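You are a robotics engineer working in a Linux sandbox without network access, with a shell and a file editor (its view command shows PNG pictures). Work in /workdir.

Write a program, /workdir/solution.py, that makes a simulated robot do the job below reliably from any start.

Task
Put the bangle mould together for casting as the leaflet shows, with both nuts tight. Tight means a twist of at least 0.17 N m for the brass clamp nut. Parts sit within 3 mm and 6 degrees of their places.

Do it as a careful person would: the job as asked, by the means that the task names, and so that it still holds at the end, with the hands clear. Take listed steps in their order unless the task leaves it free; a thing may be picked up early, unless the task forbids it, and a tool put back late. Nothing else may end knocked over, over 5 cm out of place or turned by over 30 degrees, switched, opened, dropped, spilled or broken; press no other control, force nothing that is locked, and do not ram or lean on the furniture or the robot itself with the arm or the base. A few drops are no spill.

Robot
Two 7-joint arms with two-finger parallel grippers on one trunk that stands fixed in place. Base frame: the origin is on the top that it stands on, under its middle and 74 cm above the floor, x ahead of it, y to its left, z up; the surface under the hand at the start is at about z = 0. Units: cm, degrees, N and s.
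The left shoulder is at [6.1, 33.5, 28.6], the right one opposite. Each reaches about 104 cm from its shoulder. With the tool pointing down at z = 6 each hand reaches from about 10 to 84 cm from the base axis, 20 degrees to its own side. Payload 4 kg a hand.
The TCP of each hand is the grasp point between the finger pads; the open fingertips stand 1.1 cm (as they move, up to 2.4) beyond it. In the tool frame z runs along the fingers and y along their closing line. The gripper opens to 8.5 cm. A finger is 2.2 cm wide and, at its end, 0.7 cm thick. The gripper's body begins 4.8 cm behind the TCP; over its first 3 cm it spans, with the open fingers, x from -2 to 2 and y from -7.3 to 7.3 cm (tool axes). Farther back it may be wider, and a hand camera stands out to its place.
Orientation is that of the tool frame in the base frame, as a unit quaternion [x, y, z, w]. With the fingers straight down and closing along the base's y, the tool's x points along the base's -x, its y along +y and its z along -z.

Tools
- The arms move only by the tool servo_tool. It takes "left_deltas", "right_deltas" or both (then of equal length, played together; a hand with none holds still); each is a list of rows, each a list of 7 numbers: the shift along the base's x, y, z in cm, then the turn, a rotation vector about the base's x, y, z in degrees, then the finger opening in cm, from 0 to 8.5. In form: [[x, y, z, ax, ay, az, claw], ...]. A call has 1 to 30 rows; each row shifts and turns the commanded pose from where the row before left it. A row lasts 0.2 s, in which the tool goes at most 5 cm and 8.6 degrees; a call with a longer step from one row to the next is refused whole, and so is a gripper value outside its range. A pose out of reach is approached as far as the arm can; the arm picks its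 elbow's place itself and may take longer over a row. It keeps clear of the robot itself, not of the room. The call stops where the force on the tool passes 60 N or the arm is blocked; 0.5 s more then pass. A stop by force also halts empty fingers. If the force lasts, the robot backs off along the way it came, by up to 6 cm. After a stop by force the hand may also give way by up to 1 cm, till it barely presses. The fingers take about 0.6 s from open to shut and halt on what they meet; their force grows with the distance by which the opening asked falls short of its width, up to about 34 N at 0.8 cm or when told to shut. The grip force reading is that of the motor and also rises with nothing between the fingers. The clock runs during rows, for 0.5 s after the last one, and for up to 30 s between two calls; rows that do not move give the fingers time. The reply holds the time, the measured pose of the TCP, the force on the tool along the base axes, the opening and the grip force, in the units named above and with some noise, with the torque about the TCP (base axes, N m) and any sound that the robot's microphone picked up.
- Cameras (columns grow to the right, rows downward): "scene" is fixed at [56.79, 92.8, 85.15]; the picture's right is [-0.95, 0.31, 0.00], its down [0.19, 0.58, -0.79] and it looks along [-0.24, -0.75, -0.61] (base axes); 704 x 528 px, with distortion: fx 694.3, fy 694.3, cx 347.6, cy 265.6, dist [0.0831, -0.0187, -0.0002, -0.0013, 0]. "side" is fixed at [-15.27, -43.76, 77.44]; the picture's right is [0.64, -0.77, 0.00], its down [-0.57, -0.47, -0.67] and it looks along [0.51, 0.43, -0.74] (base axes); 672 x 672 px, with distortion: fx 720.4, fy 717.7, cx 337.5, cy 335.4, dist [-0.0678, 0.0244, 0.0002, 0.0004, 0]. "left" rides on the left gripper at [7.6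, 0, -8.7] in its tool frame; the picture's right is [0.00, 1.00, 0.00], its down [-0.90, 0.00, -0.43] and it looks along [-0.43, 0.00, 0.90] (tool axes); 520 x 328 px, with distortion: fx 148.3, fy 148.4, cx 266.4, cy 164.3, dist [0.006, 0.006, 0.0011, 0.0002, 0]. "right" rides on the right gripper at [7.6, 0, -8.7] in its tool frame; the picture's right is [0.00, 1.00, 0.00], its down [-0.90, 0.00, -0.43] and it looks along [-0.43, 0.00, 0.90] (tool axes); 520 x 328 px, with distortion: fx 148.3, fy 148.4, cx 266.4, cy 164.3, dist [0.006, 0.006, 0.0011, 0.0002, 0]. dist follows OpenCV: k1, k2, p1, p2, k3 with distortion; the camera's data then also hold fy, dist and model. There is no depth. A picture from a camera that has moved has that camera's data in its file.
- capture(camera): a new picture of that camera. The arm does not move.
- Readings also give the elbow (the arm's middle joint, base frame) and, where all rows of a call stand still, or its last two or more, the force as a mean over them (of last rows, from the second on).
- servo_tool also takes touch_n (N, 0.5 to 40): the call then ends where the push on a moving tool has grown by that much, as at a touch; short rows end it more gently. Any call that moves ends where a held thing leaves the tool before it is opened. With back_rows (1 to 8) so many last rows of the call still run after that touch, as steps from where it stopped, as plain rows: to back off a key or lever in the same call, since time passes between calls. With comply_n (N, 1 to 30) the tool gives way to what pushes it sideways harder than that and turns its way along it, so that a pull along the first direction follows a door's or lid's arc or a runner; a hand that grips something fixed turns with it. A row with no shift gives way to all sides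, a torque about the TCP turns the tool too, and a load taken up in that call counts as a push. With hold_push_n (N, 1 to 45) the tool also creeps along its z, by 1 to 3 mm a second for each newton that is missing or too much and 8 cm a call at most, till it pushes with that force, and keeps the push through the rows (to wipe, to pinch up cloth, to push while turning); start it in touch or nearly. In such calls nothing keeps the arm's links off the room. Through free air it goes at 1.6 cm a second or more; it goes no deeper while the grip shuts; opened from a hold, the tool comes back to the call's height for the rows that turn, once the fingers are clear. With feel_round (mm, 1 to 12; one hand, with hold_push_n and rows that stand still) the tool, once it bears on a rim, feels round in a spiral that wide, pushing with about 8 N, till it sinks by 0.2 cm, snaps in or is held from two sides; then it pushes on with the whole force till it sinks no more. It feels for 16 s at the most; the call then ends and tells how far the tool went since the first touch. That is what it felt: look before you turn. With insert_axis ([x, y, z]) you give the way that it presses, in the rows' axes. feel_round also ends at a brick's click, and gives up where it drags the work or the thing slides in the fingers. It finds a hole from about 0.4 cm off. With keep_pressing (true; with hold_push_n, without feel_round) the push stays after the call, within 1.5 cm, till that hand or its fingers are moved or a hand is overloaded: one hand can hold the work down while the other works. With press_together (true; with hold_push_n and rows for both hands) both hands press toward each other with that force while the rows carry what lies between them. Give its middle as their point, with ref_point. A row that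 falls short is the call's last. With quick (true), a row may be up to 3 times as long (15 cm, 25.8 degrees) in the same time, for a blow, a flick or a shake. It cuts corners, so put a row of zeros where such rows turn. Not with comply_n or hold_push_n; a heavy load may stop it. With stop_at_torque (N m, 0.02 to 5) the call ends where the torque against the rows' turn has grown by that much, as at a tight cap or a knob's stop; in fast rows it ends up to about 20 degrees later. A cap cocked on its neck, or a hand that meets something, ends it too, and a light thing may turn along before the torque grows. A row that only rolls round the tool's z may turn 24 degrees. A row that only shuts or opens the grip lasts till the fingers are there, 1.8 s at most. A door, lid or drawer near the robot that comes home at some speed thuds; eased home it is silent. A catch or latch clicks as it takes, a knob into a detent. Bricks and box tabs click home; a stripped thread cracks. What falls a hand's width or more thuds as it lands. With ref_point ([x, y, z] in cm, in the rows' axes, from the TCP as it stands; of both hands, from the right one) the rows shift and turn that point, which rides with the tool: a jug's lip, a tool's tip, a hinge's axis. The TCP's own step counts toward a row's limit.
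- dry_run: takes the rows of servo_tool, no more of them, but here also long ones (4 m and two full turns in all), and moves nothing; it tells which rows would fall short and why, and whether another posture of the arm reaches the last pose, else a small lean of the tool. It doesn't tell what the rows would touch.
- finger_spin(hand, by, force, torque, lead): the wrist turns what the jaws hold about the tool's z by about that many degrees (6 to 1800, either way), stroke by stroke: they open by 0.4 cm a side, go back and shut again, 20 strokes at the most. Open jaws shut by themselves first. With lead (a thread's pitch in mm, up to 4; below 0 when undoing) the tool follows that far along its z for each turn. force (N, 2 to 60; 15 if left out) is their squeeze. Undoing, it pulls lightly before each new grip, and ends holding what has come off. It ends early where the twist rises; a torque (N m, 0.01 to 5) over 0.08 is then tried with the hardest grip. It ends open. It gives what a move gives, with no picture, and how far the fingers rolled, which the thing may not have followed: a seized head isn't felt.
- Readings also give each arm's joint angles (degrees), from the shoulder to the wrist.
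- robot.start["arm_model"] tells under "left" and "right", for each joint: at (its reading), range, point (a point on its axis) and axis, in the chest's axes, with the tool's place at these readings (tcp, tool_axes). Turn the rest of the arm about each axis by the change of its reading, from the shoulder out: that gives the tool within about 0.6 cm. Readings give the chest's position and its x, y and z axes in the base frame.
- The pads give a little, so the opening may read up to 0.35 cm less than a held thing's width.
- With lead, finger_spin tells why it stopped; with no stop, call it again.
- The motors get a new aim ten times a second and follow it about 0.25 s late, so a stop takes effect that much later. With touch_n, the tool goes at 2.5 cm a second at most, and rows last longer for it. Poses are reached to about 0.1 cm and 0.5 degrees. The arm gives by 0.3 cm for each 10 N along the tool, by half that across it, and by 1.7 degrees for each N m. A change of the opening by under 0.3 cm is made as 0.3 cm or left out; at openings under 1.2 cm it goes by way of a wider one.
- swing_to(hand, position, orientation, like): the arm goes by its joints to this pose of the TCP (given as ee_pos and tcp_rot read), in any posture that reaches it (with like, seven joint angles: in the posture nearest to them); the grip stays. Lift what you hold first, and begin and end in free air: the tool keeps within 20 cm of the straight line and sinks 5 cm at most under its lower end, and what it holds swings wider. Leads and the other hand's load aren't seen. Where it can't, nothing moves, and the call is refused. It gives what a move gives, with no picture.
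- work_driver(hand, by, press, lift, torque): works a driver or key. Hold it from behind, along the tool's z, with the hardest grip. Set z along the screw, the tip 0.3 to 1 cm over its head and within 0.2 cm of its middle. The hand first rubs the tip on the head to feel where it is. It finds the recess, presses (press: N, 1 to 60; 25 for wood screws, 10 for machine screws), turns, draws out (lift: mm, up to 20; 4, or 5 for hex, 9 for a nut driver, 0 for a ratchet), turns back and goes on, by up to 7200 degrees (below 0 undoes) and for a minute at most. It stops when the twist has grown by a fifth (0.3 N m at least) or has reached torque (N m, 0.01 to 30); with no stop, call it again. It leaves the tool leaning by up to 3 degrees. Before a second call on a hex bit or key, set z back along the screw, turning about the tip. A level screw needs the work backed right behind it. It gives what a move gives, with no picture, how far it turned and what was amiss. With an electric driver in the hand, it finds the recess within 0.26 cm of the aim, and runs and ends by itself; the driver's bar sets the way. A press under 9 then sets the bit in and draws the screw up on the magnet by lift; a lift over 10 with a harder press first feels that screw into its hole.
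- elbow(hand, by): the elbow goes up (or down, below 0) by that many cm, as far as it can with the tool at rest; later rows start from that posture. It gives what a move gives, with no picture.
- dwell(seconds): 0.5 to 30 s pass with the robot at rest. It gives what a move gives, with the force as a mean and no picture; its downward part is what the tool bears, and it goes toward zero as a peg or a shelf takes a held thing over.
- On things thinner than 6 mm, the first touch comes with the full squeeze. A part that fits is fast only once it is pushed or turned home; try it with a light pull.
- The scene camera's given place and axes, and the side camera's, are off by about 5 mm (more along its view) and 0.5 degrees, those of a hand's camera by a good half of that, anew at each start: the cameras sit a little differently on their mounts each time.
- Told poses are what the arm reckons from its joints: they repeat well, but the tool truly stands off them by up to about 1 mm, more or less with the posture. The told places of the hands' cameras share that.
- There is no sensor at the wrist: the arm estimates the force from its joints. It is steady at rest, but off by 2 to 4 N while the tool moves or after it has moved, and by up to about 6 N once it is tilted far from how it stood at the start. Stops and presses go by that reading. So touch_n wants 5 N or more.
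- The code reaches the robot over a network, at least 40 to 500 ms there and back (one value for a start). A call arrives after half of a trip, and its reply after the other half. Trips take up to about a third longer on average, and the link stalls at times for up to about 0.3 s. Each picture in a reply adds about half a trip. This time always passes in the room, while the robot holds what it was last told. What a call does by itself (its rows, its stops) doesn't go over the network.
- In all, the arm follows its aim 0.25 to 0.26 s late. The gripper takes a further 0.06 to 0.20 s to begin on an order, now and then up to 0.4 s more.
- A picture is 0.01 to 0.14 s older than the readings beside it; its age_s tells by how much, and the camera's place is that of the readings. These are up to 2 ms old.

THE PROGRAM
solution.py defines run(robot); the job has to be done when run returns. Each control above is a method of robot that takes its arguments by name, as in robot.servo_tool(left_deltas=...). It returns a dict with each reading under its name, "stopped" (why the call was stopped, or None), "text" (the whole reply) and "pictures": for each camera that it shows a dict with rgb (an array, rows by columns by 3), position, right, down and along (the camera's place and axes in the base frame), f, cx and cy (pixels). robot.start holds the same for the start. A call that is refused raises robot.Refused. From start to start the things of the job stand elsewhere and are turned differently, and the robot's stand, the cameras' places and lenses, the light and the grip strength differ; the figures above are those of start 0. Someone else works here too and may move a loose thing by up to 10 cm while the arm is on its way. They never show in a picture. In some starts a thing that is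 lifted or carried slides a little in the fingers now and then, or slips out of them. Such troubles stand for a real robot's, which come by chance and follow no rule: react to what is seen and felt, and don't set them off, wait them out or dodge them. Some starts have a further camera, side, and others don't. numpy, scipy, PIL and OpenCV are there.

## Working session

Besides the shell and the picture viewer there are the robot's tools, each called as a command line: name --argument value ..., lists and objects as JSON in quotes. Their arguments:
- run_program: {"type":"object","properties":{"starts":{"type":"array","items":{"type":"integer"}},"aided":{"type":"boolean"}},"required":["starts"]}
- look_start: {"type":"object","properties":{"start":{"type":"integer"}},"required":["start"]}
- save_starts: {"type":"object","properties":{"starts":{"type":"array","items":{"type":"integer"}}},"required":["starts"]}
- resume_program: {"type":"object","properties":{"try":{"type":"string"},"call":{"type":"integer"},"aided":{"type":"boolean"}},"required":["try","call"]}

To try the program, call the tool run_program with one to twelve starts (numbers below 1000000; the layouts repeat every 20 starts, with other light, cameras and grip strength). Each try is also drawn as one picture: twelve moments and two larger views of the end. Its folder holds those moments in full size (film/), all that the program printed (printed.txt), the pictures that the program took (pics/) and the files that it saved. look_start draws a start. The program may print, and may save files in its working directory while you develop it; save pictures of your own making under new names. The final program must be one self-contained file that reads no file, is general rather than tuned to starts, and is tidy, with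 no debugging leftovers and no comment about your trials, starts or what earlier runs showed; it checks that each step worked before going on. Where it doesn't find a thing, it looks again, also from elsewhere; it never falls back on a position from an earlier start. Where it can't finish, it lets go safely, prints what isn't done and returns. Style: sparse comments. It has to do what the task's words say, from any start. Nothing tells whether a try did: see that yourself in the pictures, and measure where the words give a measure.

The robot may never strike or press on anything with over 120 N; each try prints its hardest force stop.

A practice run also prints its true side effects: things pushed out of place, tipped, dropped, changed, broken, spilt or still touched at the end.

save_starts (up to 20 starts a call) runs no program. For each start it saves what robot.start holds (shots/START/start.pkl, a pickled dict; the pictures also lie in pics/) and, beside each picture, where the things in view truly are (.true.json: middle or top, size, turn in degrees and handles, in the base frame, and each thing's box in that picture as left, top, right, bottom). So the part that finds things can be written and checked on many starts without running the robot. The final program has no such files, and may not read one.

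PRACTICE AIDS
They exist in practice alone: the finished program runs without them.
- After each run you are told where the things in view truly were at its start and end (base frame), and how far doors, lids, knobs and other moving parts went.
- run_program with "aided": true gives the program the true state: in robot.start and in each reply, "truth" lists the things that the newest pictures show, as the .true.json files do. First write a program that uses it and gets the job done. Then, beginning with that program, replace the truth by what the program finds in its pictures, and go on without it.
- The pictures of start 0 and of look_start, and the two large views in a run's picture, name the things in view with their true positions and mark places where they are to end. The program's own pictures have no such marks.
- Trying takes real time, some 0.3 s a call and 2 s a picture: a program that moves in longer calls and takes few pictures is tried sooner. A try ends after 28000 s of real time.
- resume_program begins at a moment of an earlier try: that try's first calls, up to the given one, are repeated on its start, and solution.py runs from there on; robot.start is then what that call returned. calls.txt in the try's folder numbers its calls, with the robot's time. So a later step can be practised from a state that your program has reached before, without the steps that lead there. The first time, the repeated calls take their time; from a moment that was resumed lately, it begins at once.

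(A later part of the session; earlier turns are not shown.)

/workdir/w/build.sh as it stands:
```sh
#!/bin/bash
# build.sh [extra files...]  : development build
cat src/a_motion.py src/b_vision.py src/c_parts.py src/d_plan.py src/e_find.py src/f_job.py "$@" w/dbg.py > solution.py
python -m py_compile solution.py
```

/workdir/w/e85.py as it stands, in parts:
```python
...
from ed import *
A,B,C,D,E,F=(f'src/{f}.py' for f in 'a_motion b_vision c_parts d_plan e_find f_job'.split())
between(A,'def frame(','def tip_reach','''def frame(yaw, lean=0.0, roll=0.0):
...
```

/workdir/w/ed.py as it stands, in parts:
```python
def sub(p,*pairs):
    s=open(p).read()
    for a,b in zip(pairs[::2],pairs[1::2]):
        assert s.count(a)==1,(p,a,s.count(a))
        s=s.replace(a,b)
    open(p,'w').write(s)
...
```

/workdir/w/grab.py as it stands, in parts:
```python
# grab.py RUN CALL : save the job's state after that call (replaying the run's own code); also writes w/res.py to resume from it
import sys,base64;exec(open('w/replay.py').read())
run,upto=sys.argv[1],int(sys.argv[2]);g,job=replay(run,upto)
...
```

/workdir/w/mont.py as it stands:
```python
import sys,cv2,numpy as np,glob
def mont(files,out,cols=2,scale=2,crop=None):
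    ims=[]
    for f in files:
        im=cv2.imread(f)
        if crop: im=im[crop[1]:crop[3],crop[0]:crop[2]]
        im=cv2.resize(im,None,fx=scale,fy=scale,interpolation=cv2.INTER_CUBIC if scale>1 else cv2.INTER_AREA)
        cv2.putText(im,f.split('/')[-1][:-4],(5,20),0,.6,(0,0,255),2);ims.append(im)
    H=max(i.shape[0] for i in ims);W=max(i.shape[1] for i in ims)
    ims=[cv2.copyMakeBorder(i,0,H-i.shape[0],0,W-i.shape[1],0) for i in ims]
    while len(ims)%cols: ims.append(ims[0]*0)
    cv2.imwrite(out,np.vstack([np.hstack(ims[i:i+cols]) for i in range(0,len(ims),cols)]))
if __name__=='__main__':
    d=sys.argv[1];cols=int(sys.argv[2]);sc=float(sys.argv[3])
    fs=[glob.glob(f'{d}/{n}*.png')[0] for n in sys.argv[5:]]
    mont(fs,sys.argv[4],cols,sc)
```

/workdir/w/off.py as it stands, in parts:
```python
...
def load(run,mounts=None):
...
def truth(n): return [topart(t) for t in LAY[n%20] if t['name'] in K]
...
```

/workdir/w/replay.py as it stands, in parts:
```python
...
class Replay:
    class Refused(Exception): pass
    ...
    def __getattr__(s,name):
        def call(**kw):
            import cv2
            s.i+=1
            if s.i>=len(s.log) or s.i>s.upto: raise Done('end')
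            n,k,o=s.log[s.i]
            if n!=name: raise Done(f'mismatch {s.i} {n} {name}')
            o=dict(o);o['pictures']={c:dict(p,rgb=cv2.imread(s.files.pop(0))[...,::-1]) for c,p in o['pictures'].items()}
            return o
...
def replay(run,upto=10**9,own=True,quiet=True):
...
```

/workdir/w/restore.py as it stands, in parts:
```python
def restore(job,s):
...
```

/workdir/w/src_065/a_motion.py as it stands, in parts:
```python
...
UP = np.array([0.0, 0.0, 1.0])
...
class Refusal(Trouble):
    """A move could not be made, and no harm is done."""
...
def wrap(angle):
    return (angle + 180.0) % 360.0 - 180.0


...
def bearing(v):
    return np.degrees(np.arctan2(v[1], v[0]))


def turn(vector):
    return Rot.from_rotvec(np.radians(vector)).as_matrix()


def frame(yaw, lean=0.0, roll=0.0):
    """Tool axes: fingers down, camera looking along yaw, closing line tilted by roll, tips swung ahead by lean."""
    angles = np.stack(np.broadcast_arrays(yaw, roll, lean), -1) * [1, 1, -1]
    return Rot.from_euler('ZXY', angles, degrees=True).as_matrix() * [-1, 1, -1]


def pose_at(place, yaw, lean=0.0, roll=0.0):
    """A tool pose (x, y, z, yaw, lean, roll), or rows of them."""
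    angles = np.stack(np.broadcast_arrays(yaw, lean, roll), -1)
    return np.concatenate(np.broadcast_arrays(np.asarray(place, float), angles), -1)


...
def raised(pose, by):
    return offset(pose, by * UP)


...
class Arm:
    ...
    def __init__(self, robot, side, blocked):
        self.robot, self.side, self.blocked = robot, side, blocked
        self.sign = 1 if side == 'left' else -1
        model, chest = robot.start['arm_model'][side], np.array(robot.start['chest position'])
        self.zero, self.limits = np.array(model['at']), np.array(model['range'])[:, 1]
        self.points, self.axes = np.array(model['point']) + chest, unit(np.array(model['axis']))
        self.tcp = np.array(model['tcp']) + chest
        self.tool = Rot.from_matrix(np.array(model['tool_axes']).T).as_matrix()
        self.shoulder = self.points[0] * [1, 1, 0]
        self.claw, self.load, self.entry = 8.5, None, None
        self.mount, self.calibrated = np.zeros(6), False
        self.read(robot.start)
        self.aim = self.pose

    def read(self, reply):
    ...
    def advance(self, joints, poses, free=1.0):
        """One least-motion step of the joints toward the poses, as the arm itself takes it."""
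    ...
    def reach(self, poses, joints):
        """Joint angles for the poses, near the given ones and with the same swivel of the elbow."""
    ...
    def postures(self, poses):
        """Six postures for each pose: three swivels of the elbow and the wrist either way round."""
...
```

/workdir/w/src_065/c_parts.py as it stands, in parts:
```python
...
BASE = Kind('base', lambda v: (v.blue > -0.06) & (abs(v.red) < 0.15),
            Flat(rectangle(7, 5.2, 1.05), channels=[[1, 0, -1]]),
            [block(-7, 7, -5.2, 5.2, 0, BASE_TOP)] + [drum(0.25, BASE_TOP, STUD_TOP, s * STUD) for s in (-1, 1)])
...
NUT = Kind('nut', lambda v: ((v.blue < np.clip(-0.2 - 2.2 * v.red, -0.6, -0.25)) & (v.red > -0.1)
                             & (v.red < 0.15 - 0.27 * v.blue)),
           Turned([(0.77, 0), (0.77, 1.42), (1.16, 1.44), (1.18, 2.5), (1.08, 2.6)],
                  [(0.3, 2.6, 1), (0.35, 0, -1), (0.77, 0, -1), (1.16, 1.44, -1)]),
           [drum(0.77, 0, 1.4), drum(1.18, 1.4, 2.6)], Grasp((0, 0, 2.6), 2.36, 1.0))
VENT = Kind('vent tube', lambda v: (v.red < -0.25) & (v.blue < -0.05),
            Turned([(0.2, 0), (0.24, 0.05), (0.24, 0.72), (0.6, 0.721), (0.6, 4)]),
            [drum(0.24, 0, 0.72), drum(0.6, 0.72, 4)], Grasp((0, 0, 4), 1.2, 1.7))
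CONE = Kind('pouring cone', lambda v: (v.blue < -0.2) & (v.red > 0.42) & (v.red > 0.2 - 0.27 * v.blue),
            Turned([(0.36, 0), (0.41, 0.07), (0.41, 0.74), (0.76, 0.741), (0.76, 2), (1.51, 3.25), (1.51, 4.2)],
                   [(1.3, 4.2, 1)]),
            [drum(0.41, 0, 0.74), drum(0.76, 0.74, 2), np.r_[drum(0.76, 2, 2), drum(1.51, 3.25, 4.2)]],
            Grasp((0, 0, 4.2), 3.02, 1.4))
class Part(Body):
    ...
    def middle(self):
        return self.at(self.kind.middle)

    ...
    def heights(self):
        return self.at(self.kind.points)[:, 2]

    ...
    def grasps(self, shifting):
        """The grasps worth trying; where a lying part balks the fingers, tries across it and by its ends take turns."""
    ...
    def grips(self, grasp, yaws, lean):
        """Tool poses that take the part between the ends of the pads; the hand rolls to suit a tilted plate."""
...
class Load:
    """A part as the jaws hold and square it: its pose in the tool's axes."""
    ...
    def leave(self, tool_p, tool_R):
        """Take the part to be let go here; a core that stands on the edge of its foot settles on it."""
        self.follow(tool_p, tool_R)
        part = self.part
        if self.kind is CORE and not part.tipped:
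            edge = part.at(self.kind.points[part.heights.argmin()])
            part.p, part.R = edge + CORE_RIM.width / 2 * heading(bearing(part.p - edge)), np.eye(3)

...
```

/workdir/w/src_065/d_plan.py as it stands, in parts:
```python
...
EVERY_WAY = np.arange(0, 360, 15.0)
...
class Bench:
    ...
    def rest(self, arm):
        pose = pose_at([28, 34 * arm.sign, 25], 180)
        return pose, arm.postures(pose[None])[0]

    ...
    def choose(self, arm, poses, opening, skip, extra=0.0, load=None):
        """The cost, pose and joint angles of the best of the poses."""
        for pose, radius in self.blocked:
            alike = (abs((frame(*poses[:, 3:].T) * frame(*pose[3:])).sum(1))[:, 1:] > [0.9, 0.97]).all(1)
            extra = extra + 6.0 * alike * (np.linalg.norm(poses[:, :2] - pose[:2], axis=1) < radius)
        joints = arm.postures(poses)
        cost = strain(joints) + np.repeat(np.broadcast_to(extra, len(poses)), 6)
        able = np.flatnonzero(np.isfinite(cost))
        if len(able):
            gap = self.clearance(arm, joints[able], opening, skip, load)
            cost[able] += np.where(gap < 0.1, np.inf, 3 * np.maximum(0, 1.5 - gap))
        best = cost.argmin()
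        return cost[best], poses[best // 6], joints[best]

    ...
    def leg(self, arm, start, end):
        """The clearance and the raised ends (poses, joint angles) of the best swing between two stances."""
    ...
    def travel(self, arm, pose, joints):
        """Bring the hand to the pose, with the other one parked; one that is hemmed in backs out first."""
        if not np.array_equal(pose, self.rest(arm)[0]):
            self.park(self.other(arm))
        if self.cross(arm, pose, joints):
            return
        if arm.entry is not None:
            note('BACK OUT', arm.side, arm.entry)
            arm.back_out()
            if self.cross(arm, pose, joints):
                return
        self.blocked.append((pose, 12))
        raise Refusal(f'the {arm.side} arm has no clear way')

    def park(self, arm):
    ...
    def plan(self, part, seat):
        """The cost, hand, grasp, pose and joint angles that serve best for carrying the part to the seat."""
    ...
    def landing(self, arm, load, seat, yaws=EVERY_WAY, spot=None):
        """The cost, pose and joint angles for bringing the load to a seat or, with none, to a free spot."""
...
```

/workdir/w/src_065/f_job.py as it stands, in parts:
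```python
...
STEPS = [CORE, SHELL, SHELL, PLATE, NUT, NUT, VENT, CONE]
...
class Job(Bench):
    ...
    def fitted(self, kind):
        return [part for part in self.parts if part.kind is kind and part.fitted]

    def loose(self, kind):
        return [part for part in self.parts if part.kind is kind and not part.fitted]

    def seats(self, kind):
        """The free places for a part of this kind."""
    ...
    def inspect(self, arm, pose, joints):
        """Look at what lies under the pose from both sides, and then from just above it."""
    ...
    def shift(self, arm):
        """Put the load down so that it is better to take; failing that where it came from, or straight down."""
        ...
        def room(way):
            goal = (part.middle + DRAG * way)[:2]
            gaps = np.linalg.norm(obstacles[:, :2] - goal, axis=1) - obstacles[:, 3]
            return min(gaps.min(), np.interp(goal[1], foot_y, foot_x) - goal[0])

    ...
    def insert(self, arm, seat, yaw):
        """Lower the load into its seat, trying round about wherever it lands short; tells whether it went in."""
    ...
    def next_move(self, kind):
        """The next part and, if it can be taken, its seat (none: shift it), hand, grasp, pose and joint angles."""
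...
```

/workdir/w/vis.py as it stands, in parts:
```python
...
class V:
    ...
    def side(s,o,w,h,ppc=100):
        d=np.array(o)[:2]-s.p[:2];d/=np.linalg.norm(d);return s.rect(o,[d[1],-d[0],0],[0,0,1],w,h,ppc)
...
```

```bash
cd /workdir && python - <<'E'
s=open('w/replay.py').read()
s=s.replace("""            if n!=name: raise Done""","""            if name=='swing_to' and (n!=name or max(abs(a-b) for a,b in zip(k['position'],kw['position']))>.5):
                s.i-=1;raise s.Refused('replayed')
            if n!=name: raise Done""")
open('w/replay.py','w').write(s)
E
cat w/restore.py; cat w/off.py; time python w/grab.py 066_start255 426
```

```text
def restore(job,s):
    KN={k.name:k for k in [BASE]+STEPS}
    for n,p,R,f,sh,t in s['parts']:
        q=Part(KN[n],p,R);q.fitted,q.shifted,q.tight=f,sh,t;job.parts.append(q)
    for a,d in zip(job.arms,s['arms']):
        d=dict(d);L=d.pop('load');vars(a).update(d);pad=lambda x:np.r_[x,np.zeros(6-len(x))];a.aim,a.pose=pad(a.aim),pad(a.pose)
        if L: L=dict(L,home=(pad(L['home'][0]),L['home'][1]))
        if L: a.load=Load.__new__(Load);vars(a.load).update(L);a.load.part=job.parts[L['i']];a.load.kind=a.load.part.kind;a.load.grasp=a.load.kind.grasps[0]
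    job.leaflet,job.sides,job.vacated=s['leaflet'],s['sides'],s['vacated'];return job
import sys,glob,pickle,json,types,os,time
for _f in 'a_motion b_vision c_parts d_plan e_find f_job'.split(): exec(open(f'src/{_f}.py').read())
np.set_printoptions(suppress=True,precision=3,linewidth=170)
def load(run,mounts=None):
    d=glob.glob(f'runs/{run}*')[0] if '_' not in run else 'runs/'+run
    log=pickle.load(open(d+'/log.pkl','rb'))
    rob=types.SimpleNamespace(start=log[0][2]);arms={}
    for h in('left','right'):
        a=arms[h]=Arm(rob,h,[])
        for l in open(d+('/debug.txt' if os.path.exists(d+'/debug.txt') else '/printed.txt')):
            if l.startswith('calib '+h): a.mount=np.array(l.split('[')[1].split(']')[0].split(),float);a.calibrated=True
    files=[f for f in sorted(glob.glob(d+'/pics/*.png'),key=lambda f:int(f.split('/')[-1].split('_')[0])) if '/000_' not in f];V={}
    files=files[-sum(len(o['pictures']) for _,_,o in log[1:]):]
    for i,(name,kw,o) in enumerate(log[1:],1):
        if 't' in o:
            for a in arms.values(): a.read(o)
        for cam,pic in o['pictures'].items():
            f=files.pop(0)
            if cam in arms:
                pic=dict(pic,rgb=cv2.imread(f)[...,::-1]);v=View(arms[cam],pic);v.name=f'{i}';v.call=i;v.truth=o.get('truth');v.pic=pic;V[i]=v
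    return arms,V,log
def draw(v,bodies,sc=3,crop=None,hand=False,at=None):
    im=v.rgb[...,::-1].astype(np.uint8).copy()
    if hand: im[~v.clear]=im[~v.clear]//2+np.array([90,0,0],np.uint8)
    im=cv2.resize(im,None,fx=sc,fy=sc,interpolation=cv2.INTER_CUBIC);U=[]
    for b in bodies:
        P,T=b.shape.outline((v.camera()[0]-b.p)@b.R);uv=(v.project(b.at(P))+.5)*sc-.5;U.append(uv)
        for u in uv: cv2.circle(im,tuple(np.round(u*16).astype(int).tolist()),14,(255,0,255) if len(U)%2 else (255,255,0),-1,cv2.LINE_AA,4)
    if crop:
        c=(np.vstack(U).min(0)+np.vstack(U).max(0))/2 if at is None else v.project(np.array(at,float))*sc;im=cv2.getRectSubPix(im,(crop,crop),(float(round(c[0])),float(round(c[1]))))
    cv2.putText(im,v.name,(3,14),0,.5,(0,0,255),1);return im
def rect(v,o,ex,ey,w,h,ppc=60,grid=1):
    a=np.arange(-w/2,w/2,1/ppc);b=np.arange(h/2,-h/2,-1/ppc);A,B=np.meshgrid(a,b)
    uv=v.project(np.array(o,float)+A[...,None]*np.array(ex)+B[...,None]*np.array(ey)).astype(np.float32)
    im=np.clip(cv2.remap(v.rgb,uv,None,cv2.INTER_CUBIC),0,255)[...,::-1].astype(np.uint8).copy()
    if grid:
        for i in np.arange(-20,20,grid):
            for j in np.arange(-20,20,grid):
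                cv2.drawMarker(im,(int(round((i+w/2)*ppc)),int(round((h/2-j)*ppc))),(255,255,0) if i and j else (255,0,255),cv2.MARKER_CROSS,5,1)
    cv2.putText(im,v.name,(3,14),0,.5,(0,0,255),1);return im
def sidev(v,o,axis,w,h,ppc=80,grid=.5):
    axis=np.array(axis,float);ex=unit(np.cross(o-v.camera()[0],axis));return rect(v,o,ex,axis,w,h,ppc,grid)
def tile(ims,cols,out='w/a.png'):
    H=max(i.shape[0] for i in ims);W=max(i.shape[1] for i in ims)
    ims=[cv2.copyMakeBorder(i,0,H-i.shape[0],0,W-i.shape[1],0) for i in ims]
    while len(ims)%cols: ims.append(ims[0]*0)
    cv2.imwrite(out,np.vstack([np.hstack(ims[i:i+cols]) for i in range(0,len(ims),cols)]))
def tune(make,x0,bodies,names,sc=5,crop=300):
    def cost(x):
        c=0;sh=make(x)
        for b,vs in bodies:
            for v in vs:
                P,T=sh.outline((v.camera()[0]-b.p)@b.R);t,n,f,s=v.edges(b.at(P),T@b.R.T,3,sh.channels)
                r=((v.project(b.at(P))-t)*n).sum(1);c+=np.mean(np.where(f,np.log1p((r/.6)**2),2.5)[s])
        return c
    x=np.array(x0,float)
    for it in range(4):
        for b,vs in bodies: b.shape=make(x);fit([b],vs,(4,3,2))
        for i in range(len(x)):
            d=np.array([-.1,-.05,-.02,0,.02,.05,.1])/(1+(it>=2));x[i]+=d[np.argmin([cost(x+np.eye(len(x))[i]*k) for k in d])]
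    print(dict(zip(names.split(),x.round(3).tolist())),[(b.p,round(b.match,2)) for b,_ in bodies])
    return [draw(v,[b],sc,crop) for b,vs in bodies for v in vs]
K={'mould base plate':BASE,'mould core':CORE,'pink half shell':SHELL,'blue mould plate':PLATE,'brass clamp nut':NUT,'green vent tube':VENT,'orange pouring cone':CONE}
def topart(t):
    k=K[t['name']];R=turn([0,0,t['yaw']]);c=np.array(t['centre'],float)
    if t['tilt']>20: R=turn([0,0,t['yaw']+90])@turn([0,t['tilt'],0])
    return Part(k,c-R@[2.9*(k is SHELL),0,t['size'][2]/2],R)
LAY=pickle.load(open('w/layouts.pkl','rb'))
def truth(n): return [topart(t) for t in LAY[n%20] if t['name'] in K]
def survey(n): return load(f'01{4 if n<30 else 5}_start{n}')
note=print
def crop(v,at,sc=3,w=520,h=440):
    im=cv2.getRectSubPix(cv2.resize(v.rgb[...,::-1].astype(np.uint8),None,fx=sc,fy=sc,interpolation=cv2.INTER_CUBIC),(w,h),tuple(float(x) for x in v.project(np.array(at,float))*sc));cv2.putText(im,v.name,(3,14),0,.5,(0,0,255),1);return im

WALL=[58,63,53,63,58,53,53,63,67,48,58,53,53,67,58,63,63,53,58,58]
def room(job,n):
    L=[t for t in LAY[n%20] if t['name']=='leaflet'][0];f=np.array(L['centre'])*[1,1,0]-9.65*heading(L['yaw']+90);d=21*heading(L['yaw']+180)
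    job.leaflet=np.array([f-d,f+d]);job.sides=[min(65,120-WALL[n%20]),min(65,WALL[n%20]-1)]
stopped 427 Done('end')
real	2m12.611s
user	2m14.870s
sys	0m0.502s
```

```bash
cd /workdir && cat > w/t40.py <<'E'
exec(open('w/off.py').read());exec(open('w/restore.py').read())
S=pickle.load(open('w/st/066_start255_426.pkl','rb'))
job=restore(Job(types.SimpleNamespace(start=S['start'])),S)
job.blocked+=[(np.array(p),r) for p,r in [([22.04,-24.77,11.22,97.96,-50,0],12), ([21.24,-0.52,9.04,315,-43.08,0],4), ([22.1,-25.39,3.38,278.2,30,0],3)]]
for p in job.parts: print(p.kind.name,p.p,p.R[:,2],p.fitted,p.shifted,p.balks,p.lying)
arm=job.arms[1];print(arm.aim,arm.joints,arm.entry,job.leaflet,job.sides)
part=job.loose(CONE)[0];seat=job.seats(CONE)[0]
print('plan',job.plan(part,seat));print('shift',job.plan(part,None))
grasp=CONE.grasps[0]
for lean in np.arange(-55,56,5.):
  for k in (0,180):
    for a in job.arms:
        c,grip,j=job.choose(a,part.grips(grasp,np.array([bearing(part.R[:,2])+k]),lean),grasp.opening,part)
        if np.isfinite(c): print(a.side,grip,round(c,1),j.round(),'land',job.landing(a,Load(part,grasp,grip[:3],frame(*grip[3:])),seat)[0])
c,a,grasp,grip,joints=job.plan(part,seat)
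def trav(arm,pose,joints):
    print('travel',pose,joints)
    start=arm.aim,arm.joints
    for h in (9,12,16,22,30,35):
        ends=np.array([raised(p,max(0,h-p[2])) for p in (arm.aim,pose)]);print(h,arm.reach(ends,np.array([arm.joints,joints]))[1])
    print(job.leg(arm,start,(pose,joints))[0])
    poses = np.concatenate([pose_at([28, y * arm.sign, 22], EVERY_WAY[::4]) for y in (5, 22)])
    for b in zip(poses, arm.postures(poses)[::6]):
        print(b[0],b[1].round(),job.leg(arm,start,b)[0],job.leg(arm,b,(pose,joints))[0])
    raise SystemExit
job.travel=trav
job.inspect(a,grip,joints)
E
time python w/t40.py
```

```text
pouring cone [ 22.743 -29.783   0.799] [-0.135  0.946  0.294] False True 0 True
vent tube [23.426 -6.247  3.27 ] [0. 0. 1.] True False 0 False
nut [17.9   -3.717  3.815] [0. 0. 1.] True False 0 False
nut [27.566 -1.858  3.897] [0. 0. 1.] True False 0 False
plate [22.796 -2.803  3.2  ] [0. 0. 1.] True False 0 False
half shell [22.702 -2.643  1.2  ] [0. 0. 1.] True False 0 False
half shell [22.886 -2.801  1.2  ] [0. 0. 1.] True False 0 False
core [22.735 -2.763  1.2  ] [0. 0. 1.] True False 0 False
base [22.787 -2.802  0.   ] [0. 0. 1.] True False 0 False
[ 22.098 -25.387   7.83  278.204  30.      0.   ] [ 56.3  28.9  -2.8 139.1  31.1  40.6  10.3] None [[ 39.25 -25.    -0.  ]
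 [ 41.35  17.     0.  ]] [np.float64(58.0), np.float64(61.5)]
plan (np.float64(12.278728913873431), <__main__.Arm object at 0x7f7cc4d9c690>, <__main__.Grasp object at 0x7f7cc54cdf50>, array([ 22.138, -25.537,   3.188,  98.104, -45.   ,   0.   ]), array([ 47.282,  52.375, -25.   , 130.024,  46.684,  58.181, 161.403]))
shift (np.float64(14.746410045070862), <__main__.Arm object at 0x7f7cc4d9c690>, <__main__.Grasp object at 0x7f7cc54cdf50>, array([ 22.428, -27.576,   3.1  , 278.104, -50.   ,   0.   ]), array([ -23.799,   56.056,   25.   ,  140.216,  -58.442,   57.572, -150.998]))
left [ 22.085 -25.167   2.994  98.104 -55.      0.   ] 9.1 [ 69.  56.   0. 123.  13. -54.  -0.] land 3.095382302954709
right [ 22.085 -25.167   2.994  98.104 -55.      0.   ] 11.4 [ 51.  60. -25. 123.  44.  68. 161.] land 1.7656670463170483
right [ 22.457 -27.776   2.994 278.104 -55.      0.   ] 5.6 [ -26.   60.   25.  137.  -56.   62. -151.] land inf
left [ 22.114 -25.368   3.1    98.104 -50.      0.   ] 8.1 [ 70.  52.   0. 121.  14. -43.  -2.] land 3.4303144160899337
right [ 22.114 -25.368   3.1    98.104 -50.      0.   ] 10.5 [ 49.  56. -25. 126.  45.  63. 161.] land 2.052432535316519
right [ 22.428 -27.576   3.1   278.104 -50.      0.   ] 4.8 [ -24.   56.   25.  140.  -58.   58. -151.] land inf
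left [ 22.138 -25.537   3.188  98.104 -45.      0.   ] 7.2 [ 70.  50.   0. 117.  15. -33.  -5.] land 3.815371316840237
right [ 22.138 -25.537   3.188  98.104 -45.      0.   ] 9.8 [ 47.  52. -25. 130.  47.  58. 161.] land 2.190293284674345
left [ 22.155 -25.658   3.258  98.104 -40.      0.   ] 12.5 [ 71.  48.   0. 114.  19. -22.  -9.] land 4.0908458497394244
right [ 22.155 -25.658   3.258  98.104 -40.      0.   ] 15.1 [ 45.  49. -25. 134.  49.  53. 162.] land 2.264935688421028
left [ 22.172 -25.776   3.308  98.104 -35.      0.   ] 7.1 [ 71.  47.   0. 109.  30. -12. -20.] land 3.941890343232524
right [ 22.172 -25.776   3.308  98.104 -35.      0.   ] 9.3 [ 42.  45. -25. 137.  51.  48. 162.] land 3.04350822114563
left [ 22.189 -25.891   3.338  98.104 -30.      0.   ] 10.4 [ 56.  50. -25. 104.  95.  12. -78.] land 5.13005092673441
right [ 22.189 -25.891   3.338  98.104 -30.      0.   ] 9.5 [ 39.  42. -25. 140.  54.  43. 162.] land 3.2055544639409255
left [ 22.204 -26.002   3.349  98.104 -25.      0.   ] 9.7 [ 73.  47.   0.  99. -23.  10.  31.] land 4.992585650370052
left [ 22.22  -26.108   3.34  278.104  20.      0.   ] 8.9 [ 58.  51. -25.  93.  41.  24. 155.] land 6.432470464507743
left [ 22.204 -26.002   3.349 278.104  25.      0.   ] 8.4 [  73.   47.    0.   99.  -23.   10. -149.] land 6.332884009330578
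left [ 22.189 -25.891   3.338 278.104  30.      0.   ] 10.4 [ 56.  50. -25. 104.  95.  12. 102.] land 6.022924488935521
right [ 22.189 -25.891   3.338 278.104  30.      0.   ] 7.4 [ 58.  38.   0. 141.  40.  31.   1.] land 6.183184315807305
left [ 22.172 -25.776   3.308 278.104  35.      0.   ] 8.0 [ 71.  47.   0. 109.  30. -12. 160.] land inf
right [ 22.172 -25.776   3.308 278.104  35.      0.   ] 7.2 [ 61.  41.   0. 138.  37.  36.   1.] land 6.7566099494188725
left [ 22.155 -25.658   3.258 278.104  40.      0.   ] 13.8 [  54.   52.  -25.  113.  -20.  -22. -140.] land 11.905554097522455
right [ 22.155 -25.658   3.258 278.104  40.      0.   ] 13.0 [ 63.  45.   0. 134.  34.  41.   1.] land 7.891723280506817
left [ 22.138 -25.537   3.188 278.104  45.      0.   ] 11.5 [  53.   54.  -25.  117.   -9.  -32. -149.] land 5.397025456530929
right [ 22.138 -25.537   3.188 278.104  45.      0.   ] 10.5 [ 66.  48.   0. 131.  32.  46.   1.] land 4.856938636366166
travel [ 22.138 -25.537  11.316  98.104 -45.      0.   ] [ 47.201  37.118 -25.    129.772  35.216  66.156 175.391]
9 [ 47.201  37.118 -25.    129.772  35.216  66.156 175.391]
12 [ 47.146  35.877 -25.    129.58   34.409  67.05  176.532]
16 [ 46.691  28.904 -25.    127.942  30.319  72.789 182.929]
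22 [ 45.654  19.66  -25.    123.955  26.16   82.516 191.552]
30 [ 43.911  10.223 -25.    116.162  23.767  96.16  201.462]
35 [ 42.83    6.115 -25.    110.048  23.717 104.581 207.011]
-inf
[28. -5. 22.  0.  0.  0.] [ 52.  12.   0. 110.  -0.  58. 128.] 1.3 -inf
[28. -5. 22. 60.  0.  0.] [  52.   12.    0.  110.   -0.   58. -172.] 1.3 -inf
[ 28.  -5.  22. 120.   0.   0.] [  52.   12.    0.  110.   -0.   58. -112.] 1.3 -inf
[ 28.  -5.  22. 180.   0.   0.] [ 52.  12.   0. 110.  -0.  58. -52.] 1.3 -inf
[ 28.  -5.  22. 240.   0.   0.] [ 52.  12.   0. 110.  -0.  58.   8.] 1.3 -inf
[ 28.  -5.  22. 300.   0.   0.] [ 52.  12.   0. 110.  -0.  58.  68.] 1.3 -inf
[ 28. -22.  22.   0.   0.   0.] [ 26.  -2.   0. 126.  -0.  56. 154.] 1.3 -inf
[ 28. -22.  22.  60.   0.   0.] [  26.   -2.    0.  126.   -0.   56. -146.] 1.3 -inf
[ 28. -22.  22. 120.   0.   0.] [ 26.  -2.   0. 126.  -0.  56. -86.] 1.3 -inf
[ 28. -22.  22. 180.   0.   0.] [ 26.  -2.   0. 126.  -0.  56. -26.] 1.3 -inf
[ 28. -22.  22. 240.   0.   0.] [ 26.  -2.   0. 126.  -0.  56.  34.] 1.3 -inf
[ 28. -22.  22. 300.   0.   0.] [ 26.  -2.   0. 126.  -0.  56.  94.] 1.3 -inf
real	0m12.671s
user	0m12.390s
sys	0m0.472s
```

```bash
cd /workdir && ls runs/065_start251/pics/*.png | sed 's/.*\///' | sort -n | tail -75 | tr '\n' ' '; python - <<'E'
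L=[l.split() for l in open('runs/065_start251/calls.txt')]
caps=[(int(l[0]),l[1]) for l in L if l[3]=='capture']
print(len(caps),caps[-75:])
E
```

```text
460_right.png 462_right.png 465_left.png 467_left.png 469_left.png 486_left.png 488_left.png 490_left.png 493_right.png 495_right.png 497_right.png 503_right.png 505_right.png 516_left.png 518_left.png 520_left.png 526_left.png 528_left.png 537_left.png 539_left.png 541_left.png 544_right.png 546_right.png 548_right.png 550_right.png 552_right.png 554_right.png 561_right.png 563_right.png 572_left.png 574_left.png 576_left.png 582_left.png 584_left.png 595_left.png 597_left.png 604_left.png 606_left.png 609_left.png 611_left.png 613_left.png 642_left.png 644_left.png 646_left.png 728_left.png 730_left.png 732_left.png 813_left.png 815_left.png 817_left.png 907_left.png 909_left.png 911_left.png 917_left.png 919_left.png 923_left.png 925_left.png 927_left.png 940_left.png 942_left.png 944_left.png 947_right.png 949_right.png 951_right.png 957_right.png 959_right.png 962_right.png 964_right.png 966_right.png 976_right.png 978_right.png 980_right.png 983_left.png 985_left.png 987_left.png 200 [(411, '993.3'), (413, '995.1'), (416, '1007.0'), (418, '1008.6'), (420, '1010.5'), (434, '1218.7'), (436, '1220.8'), (438, '1222.6'), (441, '1246.2'), (443, '1248.8'), (445, '1250.7'), (451, '1262.6'), (453, '1264.3'), (463, '1297.5'), (465, '1299.7'), (467, '1301.5'), (473, '1313.0'), (475, '1314.8'), (483, '1363.0'), (485, '1365.2'), (487, '1368.2'), (490, '1376.4'), (492, '1378.5'), (494, '1381.5'), (496, '1408.4'), (498, '1410.8'), (500, '1412.7'), (506, '1421.8'), (508, '1423.5'), (517, '1454.7'), (519, '1456.4'), (521, '1458.2'), (527, '1471.0'), (529, '1472.7'), (539, '1507.4'), (541, '1508.7'), (548, '1520.2'), (550, '1522.0'),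 (553, '1538.0'), (555, '1540.1'), (557, '1542.0'), (586, '1579.3'), (588, '1581.4'), (590, '1583.3'), (670, '1681.1'), (672, '1683.2'), (674, '1685.1'), (754, '1783.1'), (756, '1785.2'), (758, '1787.1'), (846, '1923.8'), (848, '1925.9'), (850, '1927.7'), (856, '1938.1'), (858, '1940.0'), (861, '1952.9'), (863, '1955.0'), (865, '1956.9'), (878, '1976.6'), (880, '1978.6'), (882, '1980.5'), (885, '1993.5'), (887, '1996.0'), (889, '1997.9'), (895, '2007.3'), (897, '2009.0'), (900, '2014.1'), (902, '2016.0'), (904, '2018.1'), (914, '2035.0'), (916, '2036.6'), (918, '2038.5'), (921, '2049.8'), (923, '2051.6'), (925, '2053.4')]
```

```bash
cd /workdir && python - <<'E'
import sys;sys.path.insert(0,'w')
from mont import mont
d='runs/065_start251/pics/'
mont([d+f'{n}_left.png' for n in (604,606,609,613,646,732,817,917,919,927)],'w/a.png',cols=4,scale=1.6,crop=(160,90,370,328))
E
```

```text
(no output)
```

View /workdir/w/a.png

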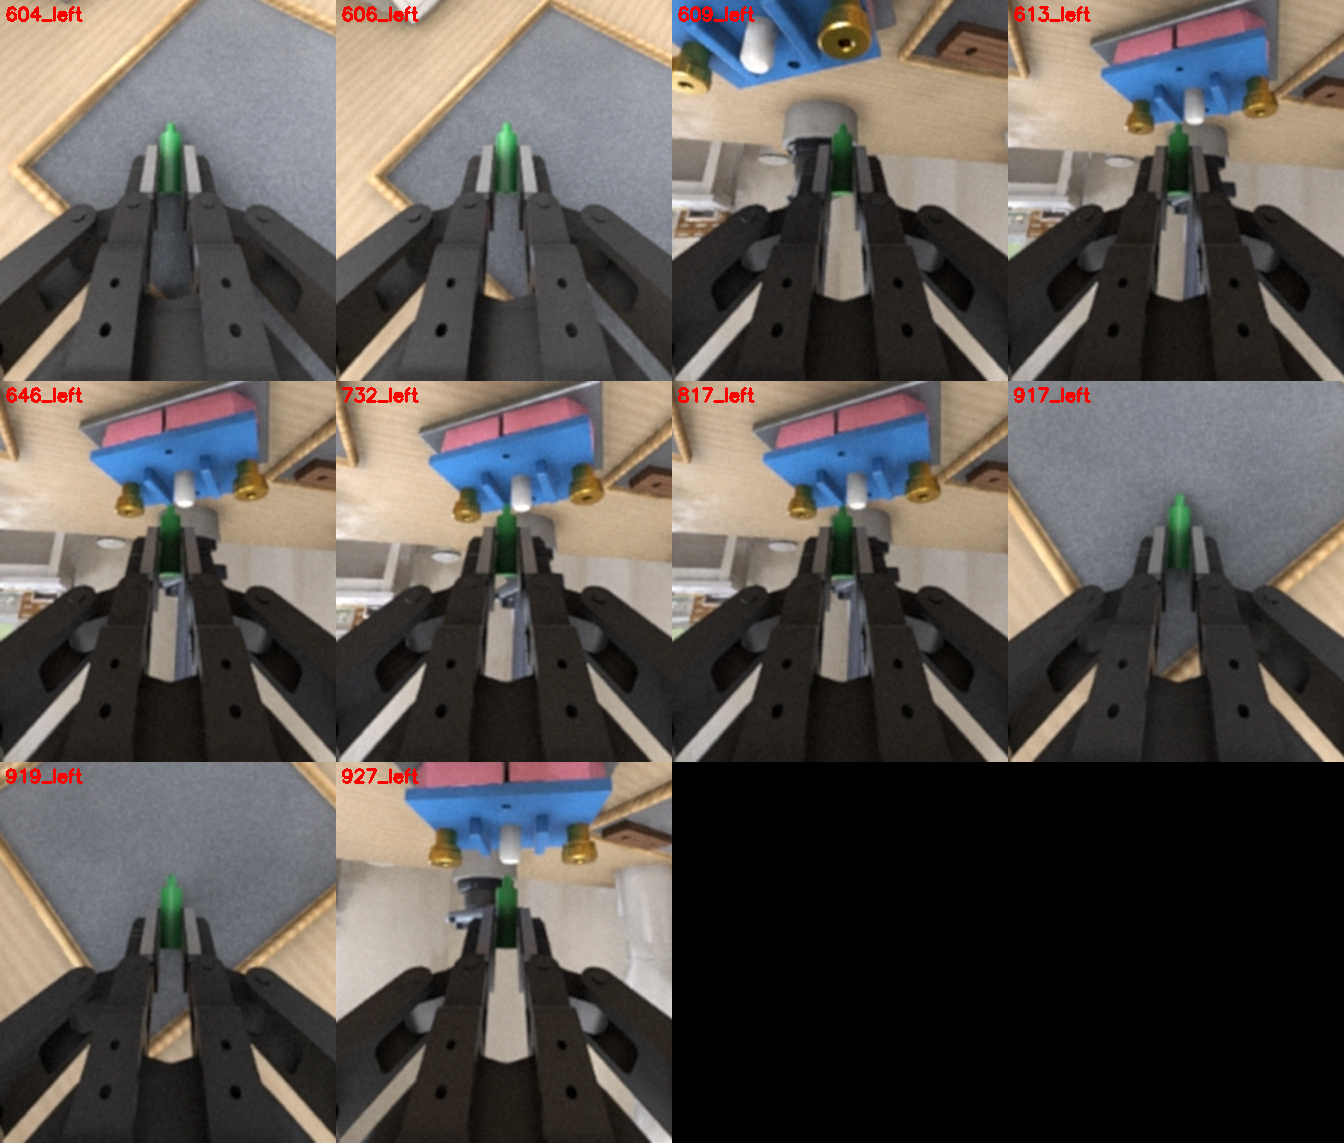

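```bash
cd /workdir && cat w/ed.py && python - <<'E'
exec(open('w/ed.py').read())
import inspect
def rep(f,a,b):
    p=f'src/{f}.py';s=open(p).read();assert s.count(a)==1,(f,a,s.count(a));open(p,'w').write(s.replace(a,b))
rep('a_motion',"self.claw, self.load, self.entry = 8.5, None, None","self.claw, self.load, self.entry, self.shunned = 8.5, None, None, []")
rep('d_plan',"""        able = np.flatnonzero(np.isfinite(cost))
""","""        cost += sum(15.0 * (abs(joints - posture).max(1) < 40) for posture in arm.shunned)
        able = np.flatnonzero(np.isfinite(cost))
""")
rep('d_plan',"""        self.blocked.append((pose, 12))
        raise Refusal(f'the {arm.side} arm has no clear way')""","""        self.blocked.append((pose, 12))
        arm.shunned.append(joints)
        raise Refusal(f'the {arm.side} arm has no clear way')""")
E
grep -n "def assemble" -A22 src/f_job.py
```

```text
def sub(p,*pairs):
    s=open(p).read()
    for a,b in zip(pairs[::2],pairs[1::2]):
        assert s.count(a)==1,(p,a,s.count(a))
        s=s.replace(a,b)
    open(p,'w').write(s)
def between(p,a,b,new):
    s=open(p).read();assert s.count(a)==1,(a,s.count(a));i=s.index(a);j=s.index(b,i+1) if b else len(s)
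    open(p,'w').write(s[:i]+new+s[j:])
642:    def assemble(self):
643-        self.begin()
644-        goes, in_a_row = 0, 0
645-        while self.to_do():
646-            if goes == MOST_GOES:
647-                raise Trouble('too many steps had to be repeated')
648-            goes += 1
649-            try:
650-                self.free_hands()
651-                self.to_do()[0][1]()
652-                in_a_row = 0
653-            except Trouble as trouble:
654-                note('TROUBLE', trouble)
655-                in_a_row += 1
656-                if in_a_row == MOST_IN_A_ROW:
657-                    raise
658-
659-    def withdraw(self):
660-        """Put down what is still held and take both hands clear."""
661-        for _ in range(3):
662-            with contextlib.suppress(Trouble):
663-                self.free_hands()
664-            for arm in self.arms:
```

```bash
cd /workdir && python - <<'E'
exec(open('w/ed.py').read())
sub('src/f_job.py',"""                in_a_row = 0
            except""","""                in_a_row = 0
                for arm in self.arms:
                    arm.shunned.clear()
            except""")
E
cat w/t21.py | head -40
cat > w/t41.py <<'E'
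# random lying parts: count refusals till the whole carry has routes (kinematic stand-in for the robot)
exec(open('w/off.py').read());exec(open('w/restore.py').read())
def note(*a): pass
S=pickle.load(open('w/st/066_start255_426.pkl','rb'))
def fake(job):
    def put(a,pose,j):
        a.aim=a.pose=np.array(pose,float);a.joints=j;a.p,a.R=a.aim[:3],frame(*a.aim[3:])
    for a in job.arms:
        def go(pose,step=0,a=a,**k):
            j=a.joints[None]
            for q in np.linspace(a.aim,a.aim+np.r_[pose[:3]-a.aim[:3],wrap(pose[3:]-a.aim[3:])],12):
                for _ in range(3): j=a.advance(j,q[None])
            put(a,pose,j[0]);return False
        def swing(pose,j,a=a): put(a,pose,j);a.entry=a.aim
        a.go,a.swing=go,swing;put(a,*job.rest(a));a.entry=None
    job.look=lambda arm:None
def story(job,kind):
    out=[]
    for n in range(15):
        try:
            part,*move=job.next_move(kind)
            if not move: return out+['NO GRASP']
            seat,arm,grasp,grip,joints=move;out.append(f'{arm.side[0]} y{grip[3]%360:.0f} l{grip[4]:.0f}'+'' if seat else f'{arm.side[0]} relay')
            job.inspect(arm,grip,joints);arm.go(grip)
            L=arm.load=Load(part,grasp,arm.p,arm.R);L.home=arm.aim,arm.joints;arm.go(raised(grip,2.5))
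            if seat:
                for k in range(4):
                    cost,pose,joints=job.landing(arm,L,seat)
                    if not np.isfinite(cost): break
                    try: job.inspect(arm,pose,joints);return out+['ok']
                    except Refusal: out.append('land refused')
                out.append('NO LANDING')
            def sd(arm,pose): arm.go(pose);arm.load.leave(arm.p,arm.R);arm.load=None;arm.go(raised(pose,4.5))
            job.set_down=sd;job.shift(arm)
        except Refusal as e: out.append('refused')
    return out+['GAVE UP']
if sys.argv[1]=='255':
    job=restore(Job(types.SimpleNamespace(start=S['start'])),S);fake(job)
    job.blocked+=[(np.array(p),r) for p,r in [([21.24,-0.52,9.04,315,-43.08,0],4), ([22.1,-25.39,3.38,278.2,30,0],3)]]
    print(story(job,CONE));sys.exit()
for seed in range(int(sys.argv[1]),int(sys.argv[2])):
    rng=np.random.default_rng(seed);n=seed%20
    job=Job(types.SimpleNamespace(start=S['start']));job.parts=truth(n);room(job,n);fake(job)
    for p in job.parts:
        if p.kind is BASE: p.p[2]=0
    kind=[NUT,VENT,CONE][seed//20%3] if len(sys.argv)<4 else globals()[sys.argv[3]]
    for k in STEPS[:STEPS.index(kind)+(kind is NUT)]:
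        part=job.loose(k)[0];seat=job.seats(k)[rng.integers(len(job.seats(k)))]
        if k.big: job.vacated.append(np.r_[part.middle[:2],.5])
        part.p,part.R,part.fitted=seat.p,turn([0,0,seat.yaw]),True
    part=job.loose(kind)[0];base=job.fitted(BASE)[0].p
    while 1:
        xy=rng.uniform([15,-42],[job.leaflet[:,0].min()-3,12])
        if all(np.linalg.norm(xy-q.middle[:2])>(9 if q.kind.big else 4) for q in job.parts if q is not part) and np.linalg.norm(xy-[6,-33.5])>10: break
    part.R=turn([0,0,rng.uniform(0,360)])@turn([0,{CONE:73,VENT:90,NUT:72}[kind],0]);part.p=part.p+np.r_[xy,0]-part.middle;part.p[2]+=.5-part.heights.min()
    print(seed,kind.name,xy.round(),round(bearing(part.R[:,2])),story(job,kind),flush=True)
E
time python w/t41.py 255
```

```text
exec(open('w/off.py').read());exec(open('w/restore.py').read())
S=pickle.load(open('w/st/059_start249_339.pkl','rb'))
def note(*a): pass
job=Job(types.SimpleNamespace(start=S['start']));restore(job,S)
vent=job.loose(VENT)[0]
for y in (2.2,-2,8,15,22,30):
  for off in (0.0,0.5):
    x=np.interp(y,job.leaflet[:,1],job.leaflet[:,0])-0.5+off
    R=turn(90*heading(93.5+90+180*(y>10)));vent.R=R;vent.p=np.array([x,y,.6])-R@(2*UP)
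    t=time.time();b=job.plan(vent,None)
    print(y,off,round(b[0],1),*( (b[1].side,b[2].turned,b[2].aside,b[3]) if len(b)>1 else ()),round(time.time()-t,1))
['r y98 l-45', 'refused', 'r y278 l30', 'ok']
real	0m4.209s
user	0m4.225s
sys	0m0.134s
```

```bash
cd /workdir && export OMP_NUM_THREADS=1 OPENBLAS_NUM_THREADS=1; (timeout 420 python w/t41.py 0 120 > w/o1.txt 2>&1 &) ; timeout 420 python w/t41.py 140 260 > w/o2.txt 2>&1; cat w/o1.txt w/o2.txt | wc -l; cat w/o1.txt w/o2.txt | grep -E "refused|NO |GAVE|Error" | cut -c1-330
```

```text
38
144 vent tube [ 24. -37.] 106 ['r y106 l-55', 'refused', 'l y106 l-50', 'ok']
155 vent tube [ 22. -25.] 147 ['r relay', 'l y327 l25', 'land refused', 'land refused', 'land refused', 'land refused', 'NO LANDING', 'l y300 l-40', 'ok']
157 vent tube [16. -3.] -50 ['r y310 l-55', 'refused', 'r y130 l40', 'ok']
```

```bash
cd /workdir && cat w/o1.txt w/o2.txt | cut -c1-200; ps aux --sort=-%cpu | head -4
```

```text
0 nut [ 16. -41.] -67 ['r relay', 'r y240 l0', 'ok']
1 nut [19.  9.] 112 ['r relay', 'r y225 l0', 'ok']
2 nut [ 35. -37.] -144 ['r relay', 'l relay', 'l y105 l0', 'ok']
3 nut [ 18. -19.] 172 ['r relay', 'r relay', 'r y225 l0', 'ok']
4 nut [ 43. -38.] -141 ['r relay', 'r y240 l0', 'ok']
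5 nut [ 16. -21.] 147 ['r relay', 'r relay', 'r y255 l0', 'ok']
6 nut [ 27. -22.] -5 ['r relay', 'r y240 l0', 'ok']
7 nut [ 41. -30.] 108 ['r relay', 'r y225 l0', 'ok']
8 nut [ 44. -21.] 158 ['r relay', 'r y225 l0', 'ok']
9 nut [28. -0.] -102 ['l relay', 'l y195 l5', 'ok']
10 nut [ 33. -34.] -175 ['r relay', 'r relay', 'r y255 l0', 'ok']
11 nut [ 30. -40.] 53 ['r relay', 'r y255 l0', 'ok']
12 nut [ 23. -30.] -119 ['r relay', 'r relay', 'l relay', 'l relay', 'l y180 l5', 'ok']
13 nut [ 40. -28.] 28 ['r relay', 'r y225 l0', 'ok']
14 nut [ 30. -11.] -91 ['r relay', 'r relay', 'r y240 l0', 'ok']
15 nut [ 22. -40.] -154 ['r relay', 'r relay', 'r y270 l0', 'ok']
16 nut [ 18. -23.] -136 ['r relay', 'r relay', 'r y225 l0', 'ok']
140 vent tube [ 34. -30.] -142 ['r relay', 'r y315 l-40', 'ok']
141 vent tube [ 25. -26.] -168 ['r relay', 'r y270 l-40', 'ok']
142 vent tube [ 21. -28.] 126 ['l y306 l30', 'ok']
143 vent tube [ 28. -36.] 162 ['r relay', 'r y270 l-40', 'ok']
144 vent tube [ 24. -37.] 106 ['r y106 l-55', 'refused', 'l y106 l-50', 'ok']
145 vent tube [ 36. -31.] -43 ['r y137 l35', 'ok']
146 vent tube [ 29. -24.] -34 ['r y326 l-40', 'ok']
147 vent tube [ 41. -27.] 36 ['l y36 l-30', 'ok']
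148 vent tube [28.  9.] -50 ['l y310 l-30', 'ok']
149 vent tube [ 25. -31.] 176 ['r relay', 'l y315 l-35', 'ok']
150 vent tube [ 32. -24.] -113 ['r relay', 'r y315 l-40', 'ok']
151 vent tube [33. -5.] 170 ['r relay', 'r y315 l-40', 'ok']
152 vent tube [ 16. -13.] -165 ['r relay', 'l y210 l-35', 'ok']
153 vent tube [27.  9.] 139 ['r y139 l-40', 'ok']
154 vent tube [ 21. -31.] -33 ['r y327 l-40', 'ok']
155 vent tube [ 22. -25.] 147 ['r relay', 'l y327 l25', 'land refused', 'land refused', 'land refused', 'land refused', 'NO LANDING', 'l y300 l-40', 'ok']
156 vent tube [ 18. -38.] 92 ['r relay', 'r y270 l-35', 'ok']
157 vent tube [16. -3.] -50 ['r y310 l-55', 'refused', 'r y130 l40', 'ok']
158 vent tube [ 29. -10.] -92 ['r relay', 'r y315 l-40', 'ok']
159 vent tube [ 23. -26.] -4 ['r relay', 'r y356 l-30', 'ok']
160 pouring cone [25. -7.] -132 ['l y228 l-30', 'ok']
USER       PID %CPU %MEM    VSZ   RSS TTY      STAT START   TIME COMMAND
root     19756  0.5  0.0      0     0 ?        I    07:21   1:00 [kdamond.0]
root         1  0.4  0.3  67504 15148 ?        S<Ll Dec28   9:24 /process_api --firecracker-init --addr 0.0.0.0:2024 --max-ws-buffer-size 32768 --block-local-connections --log-vsock-port 5002 --control-vsock-port 5001 --listen-vsock-port 2024 --tcp-readiness-only --auth-required
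```

```bash
cd /workdir && w/build.sh && cp -r src w/src_067
```

```text
(no output)
```

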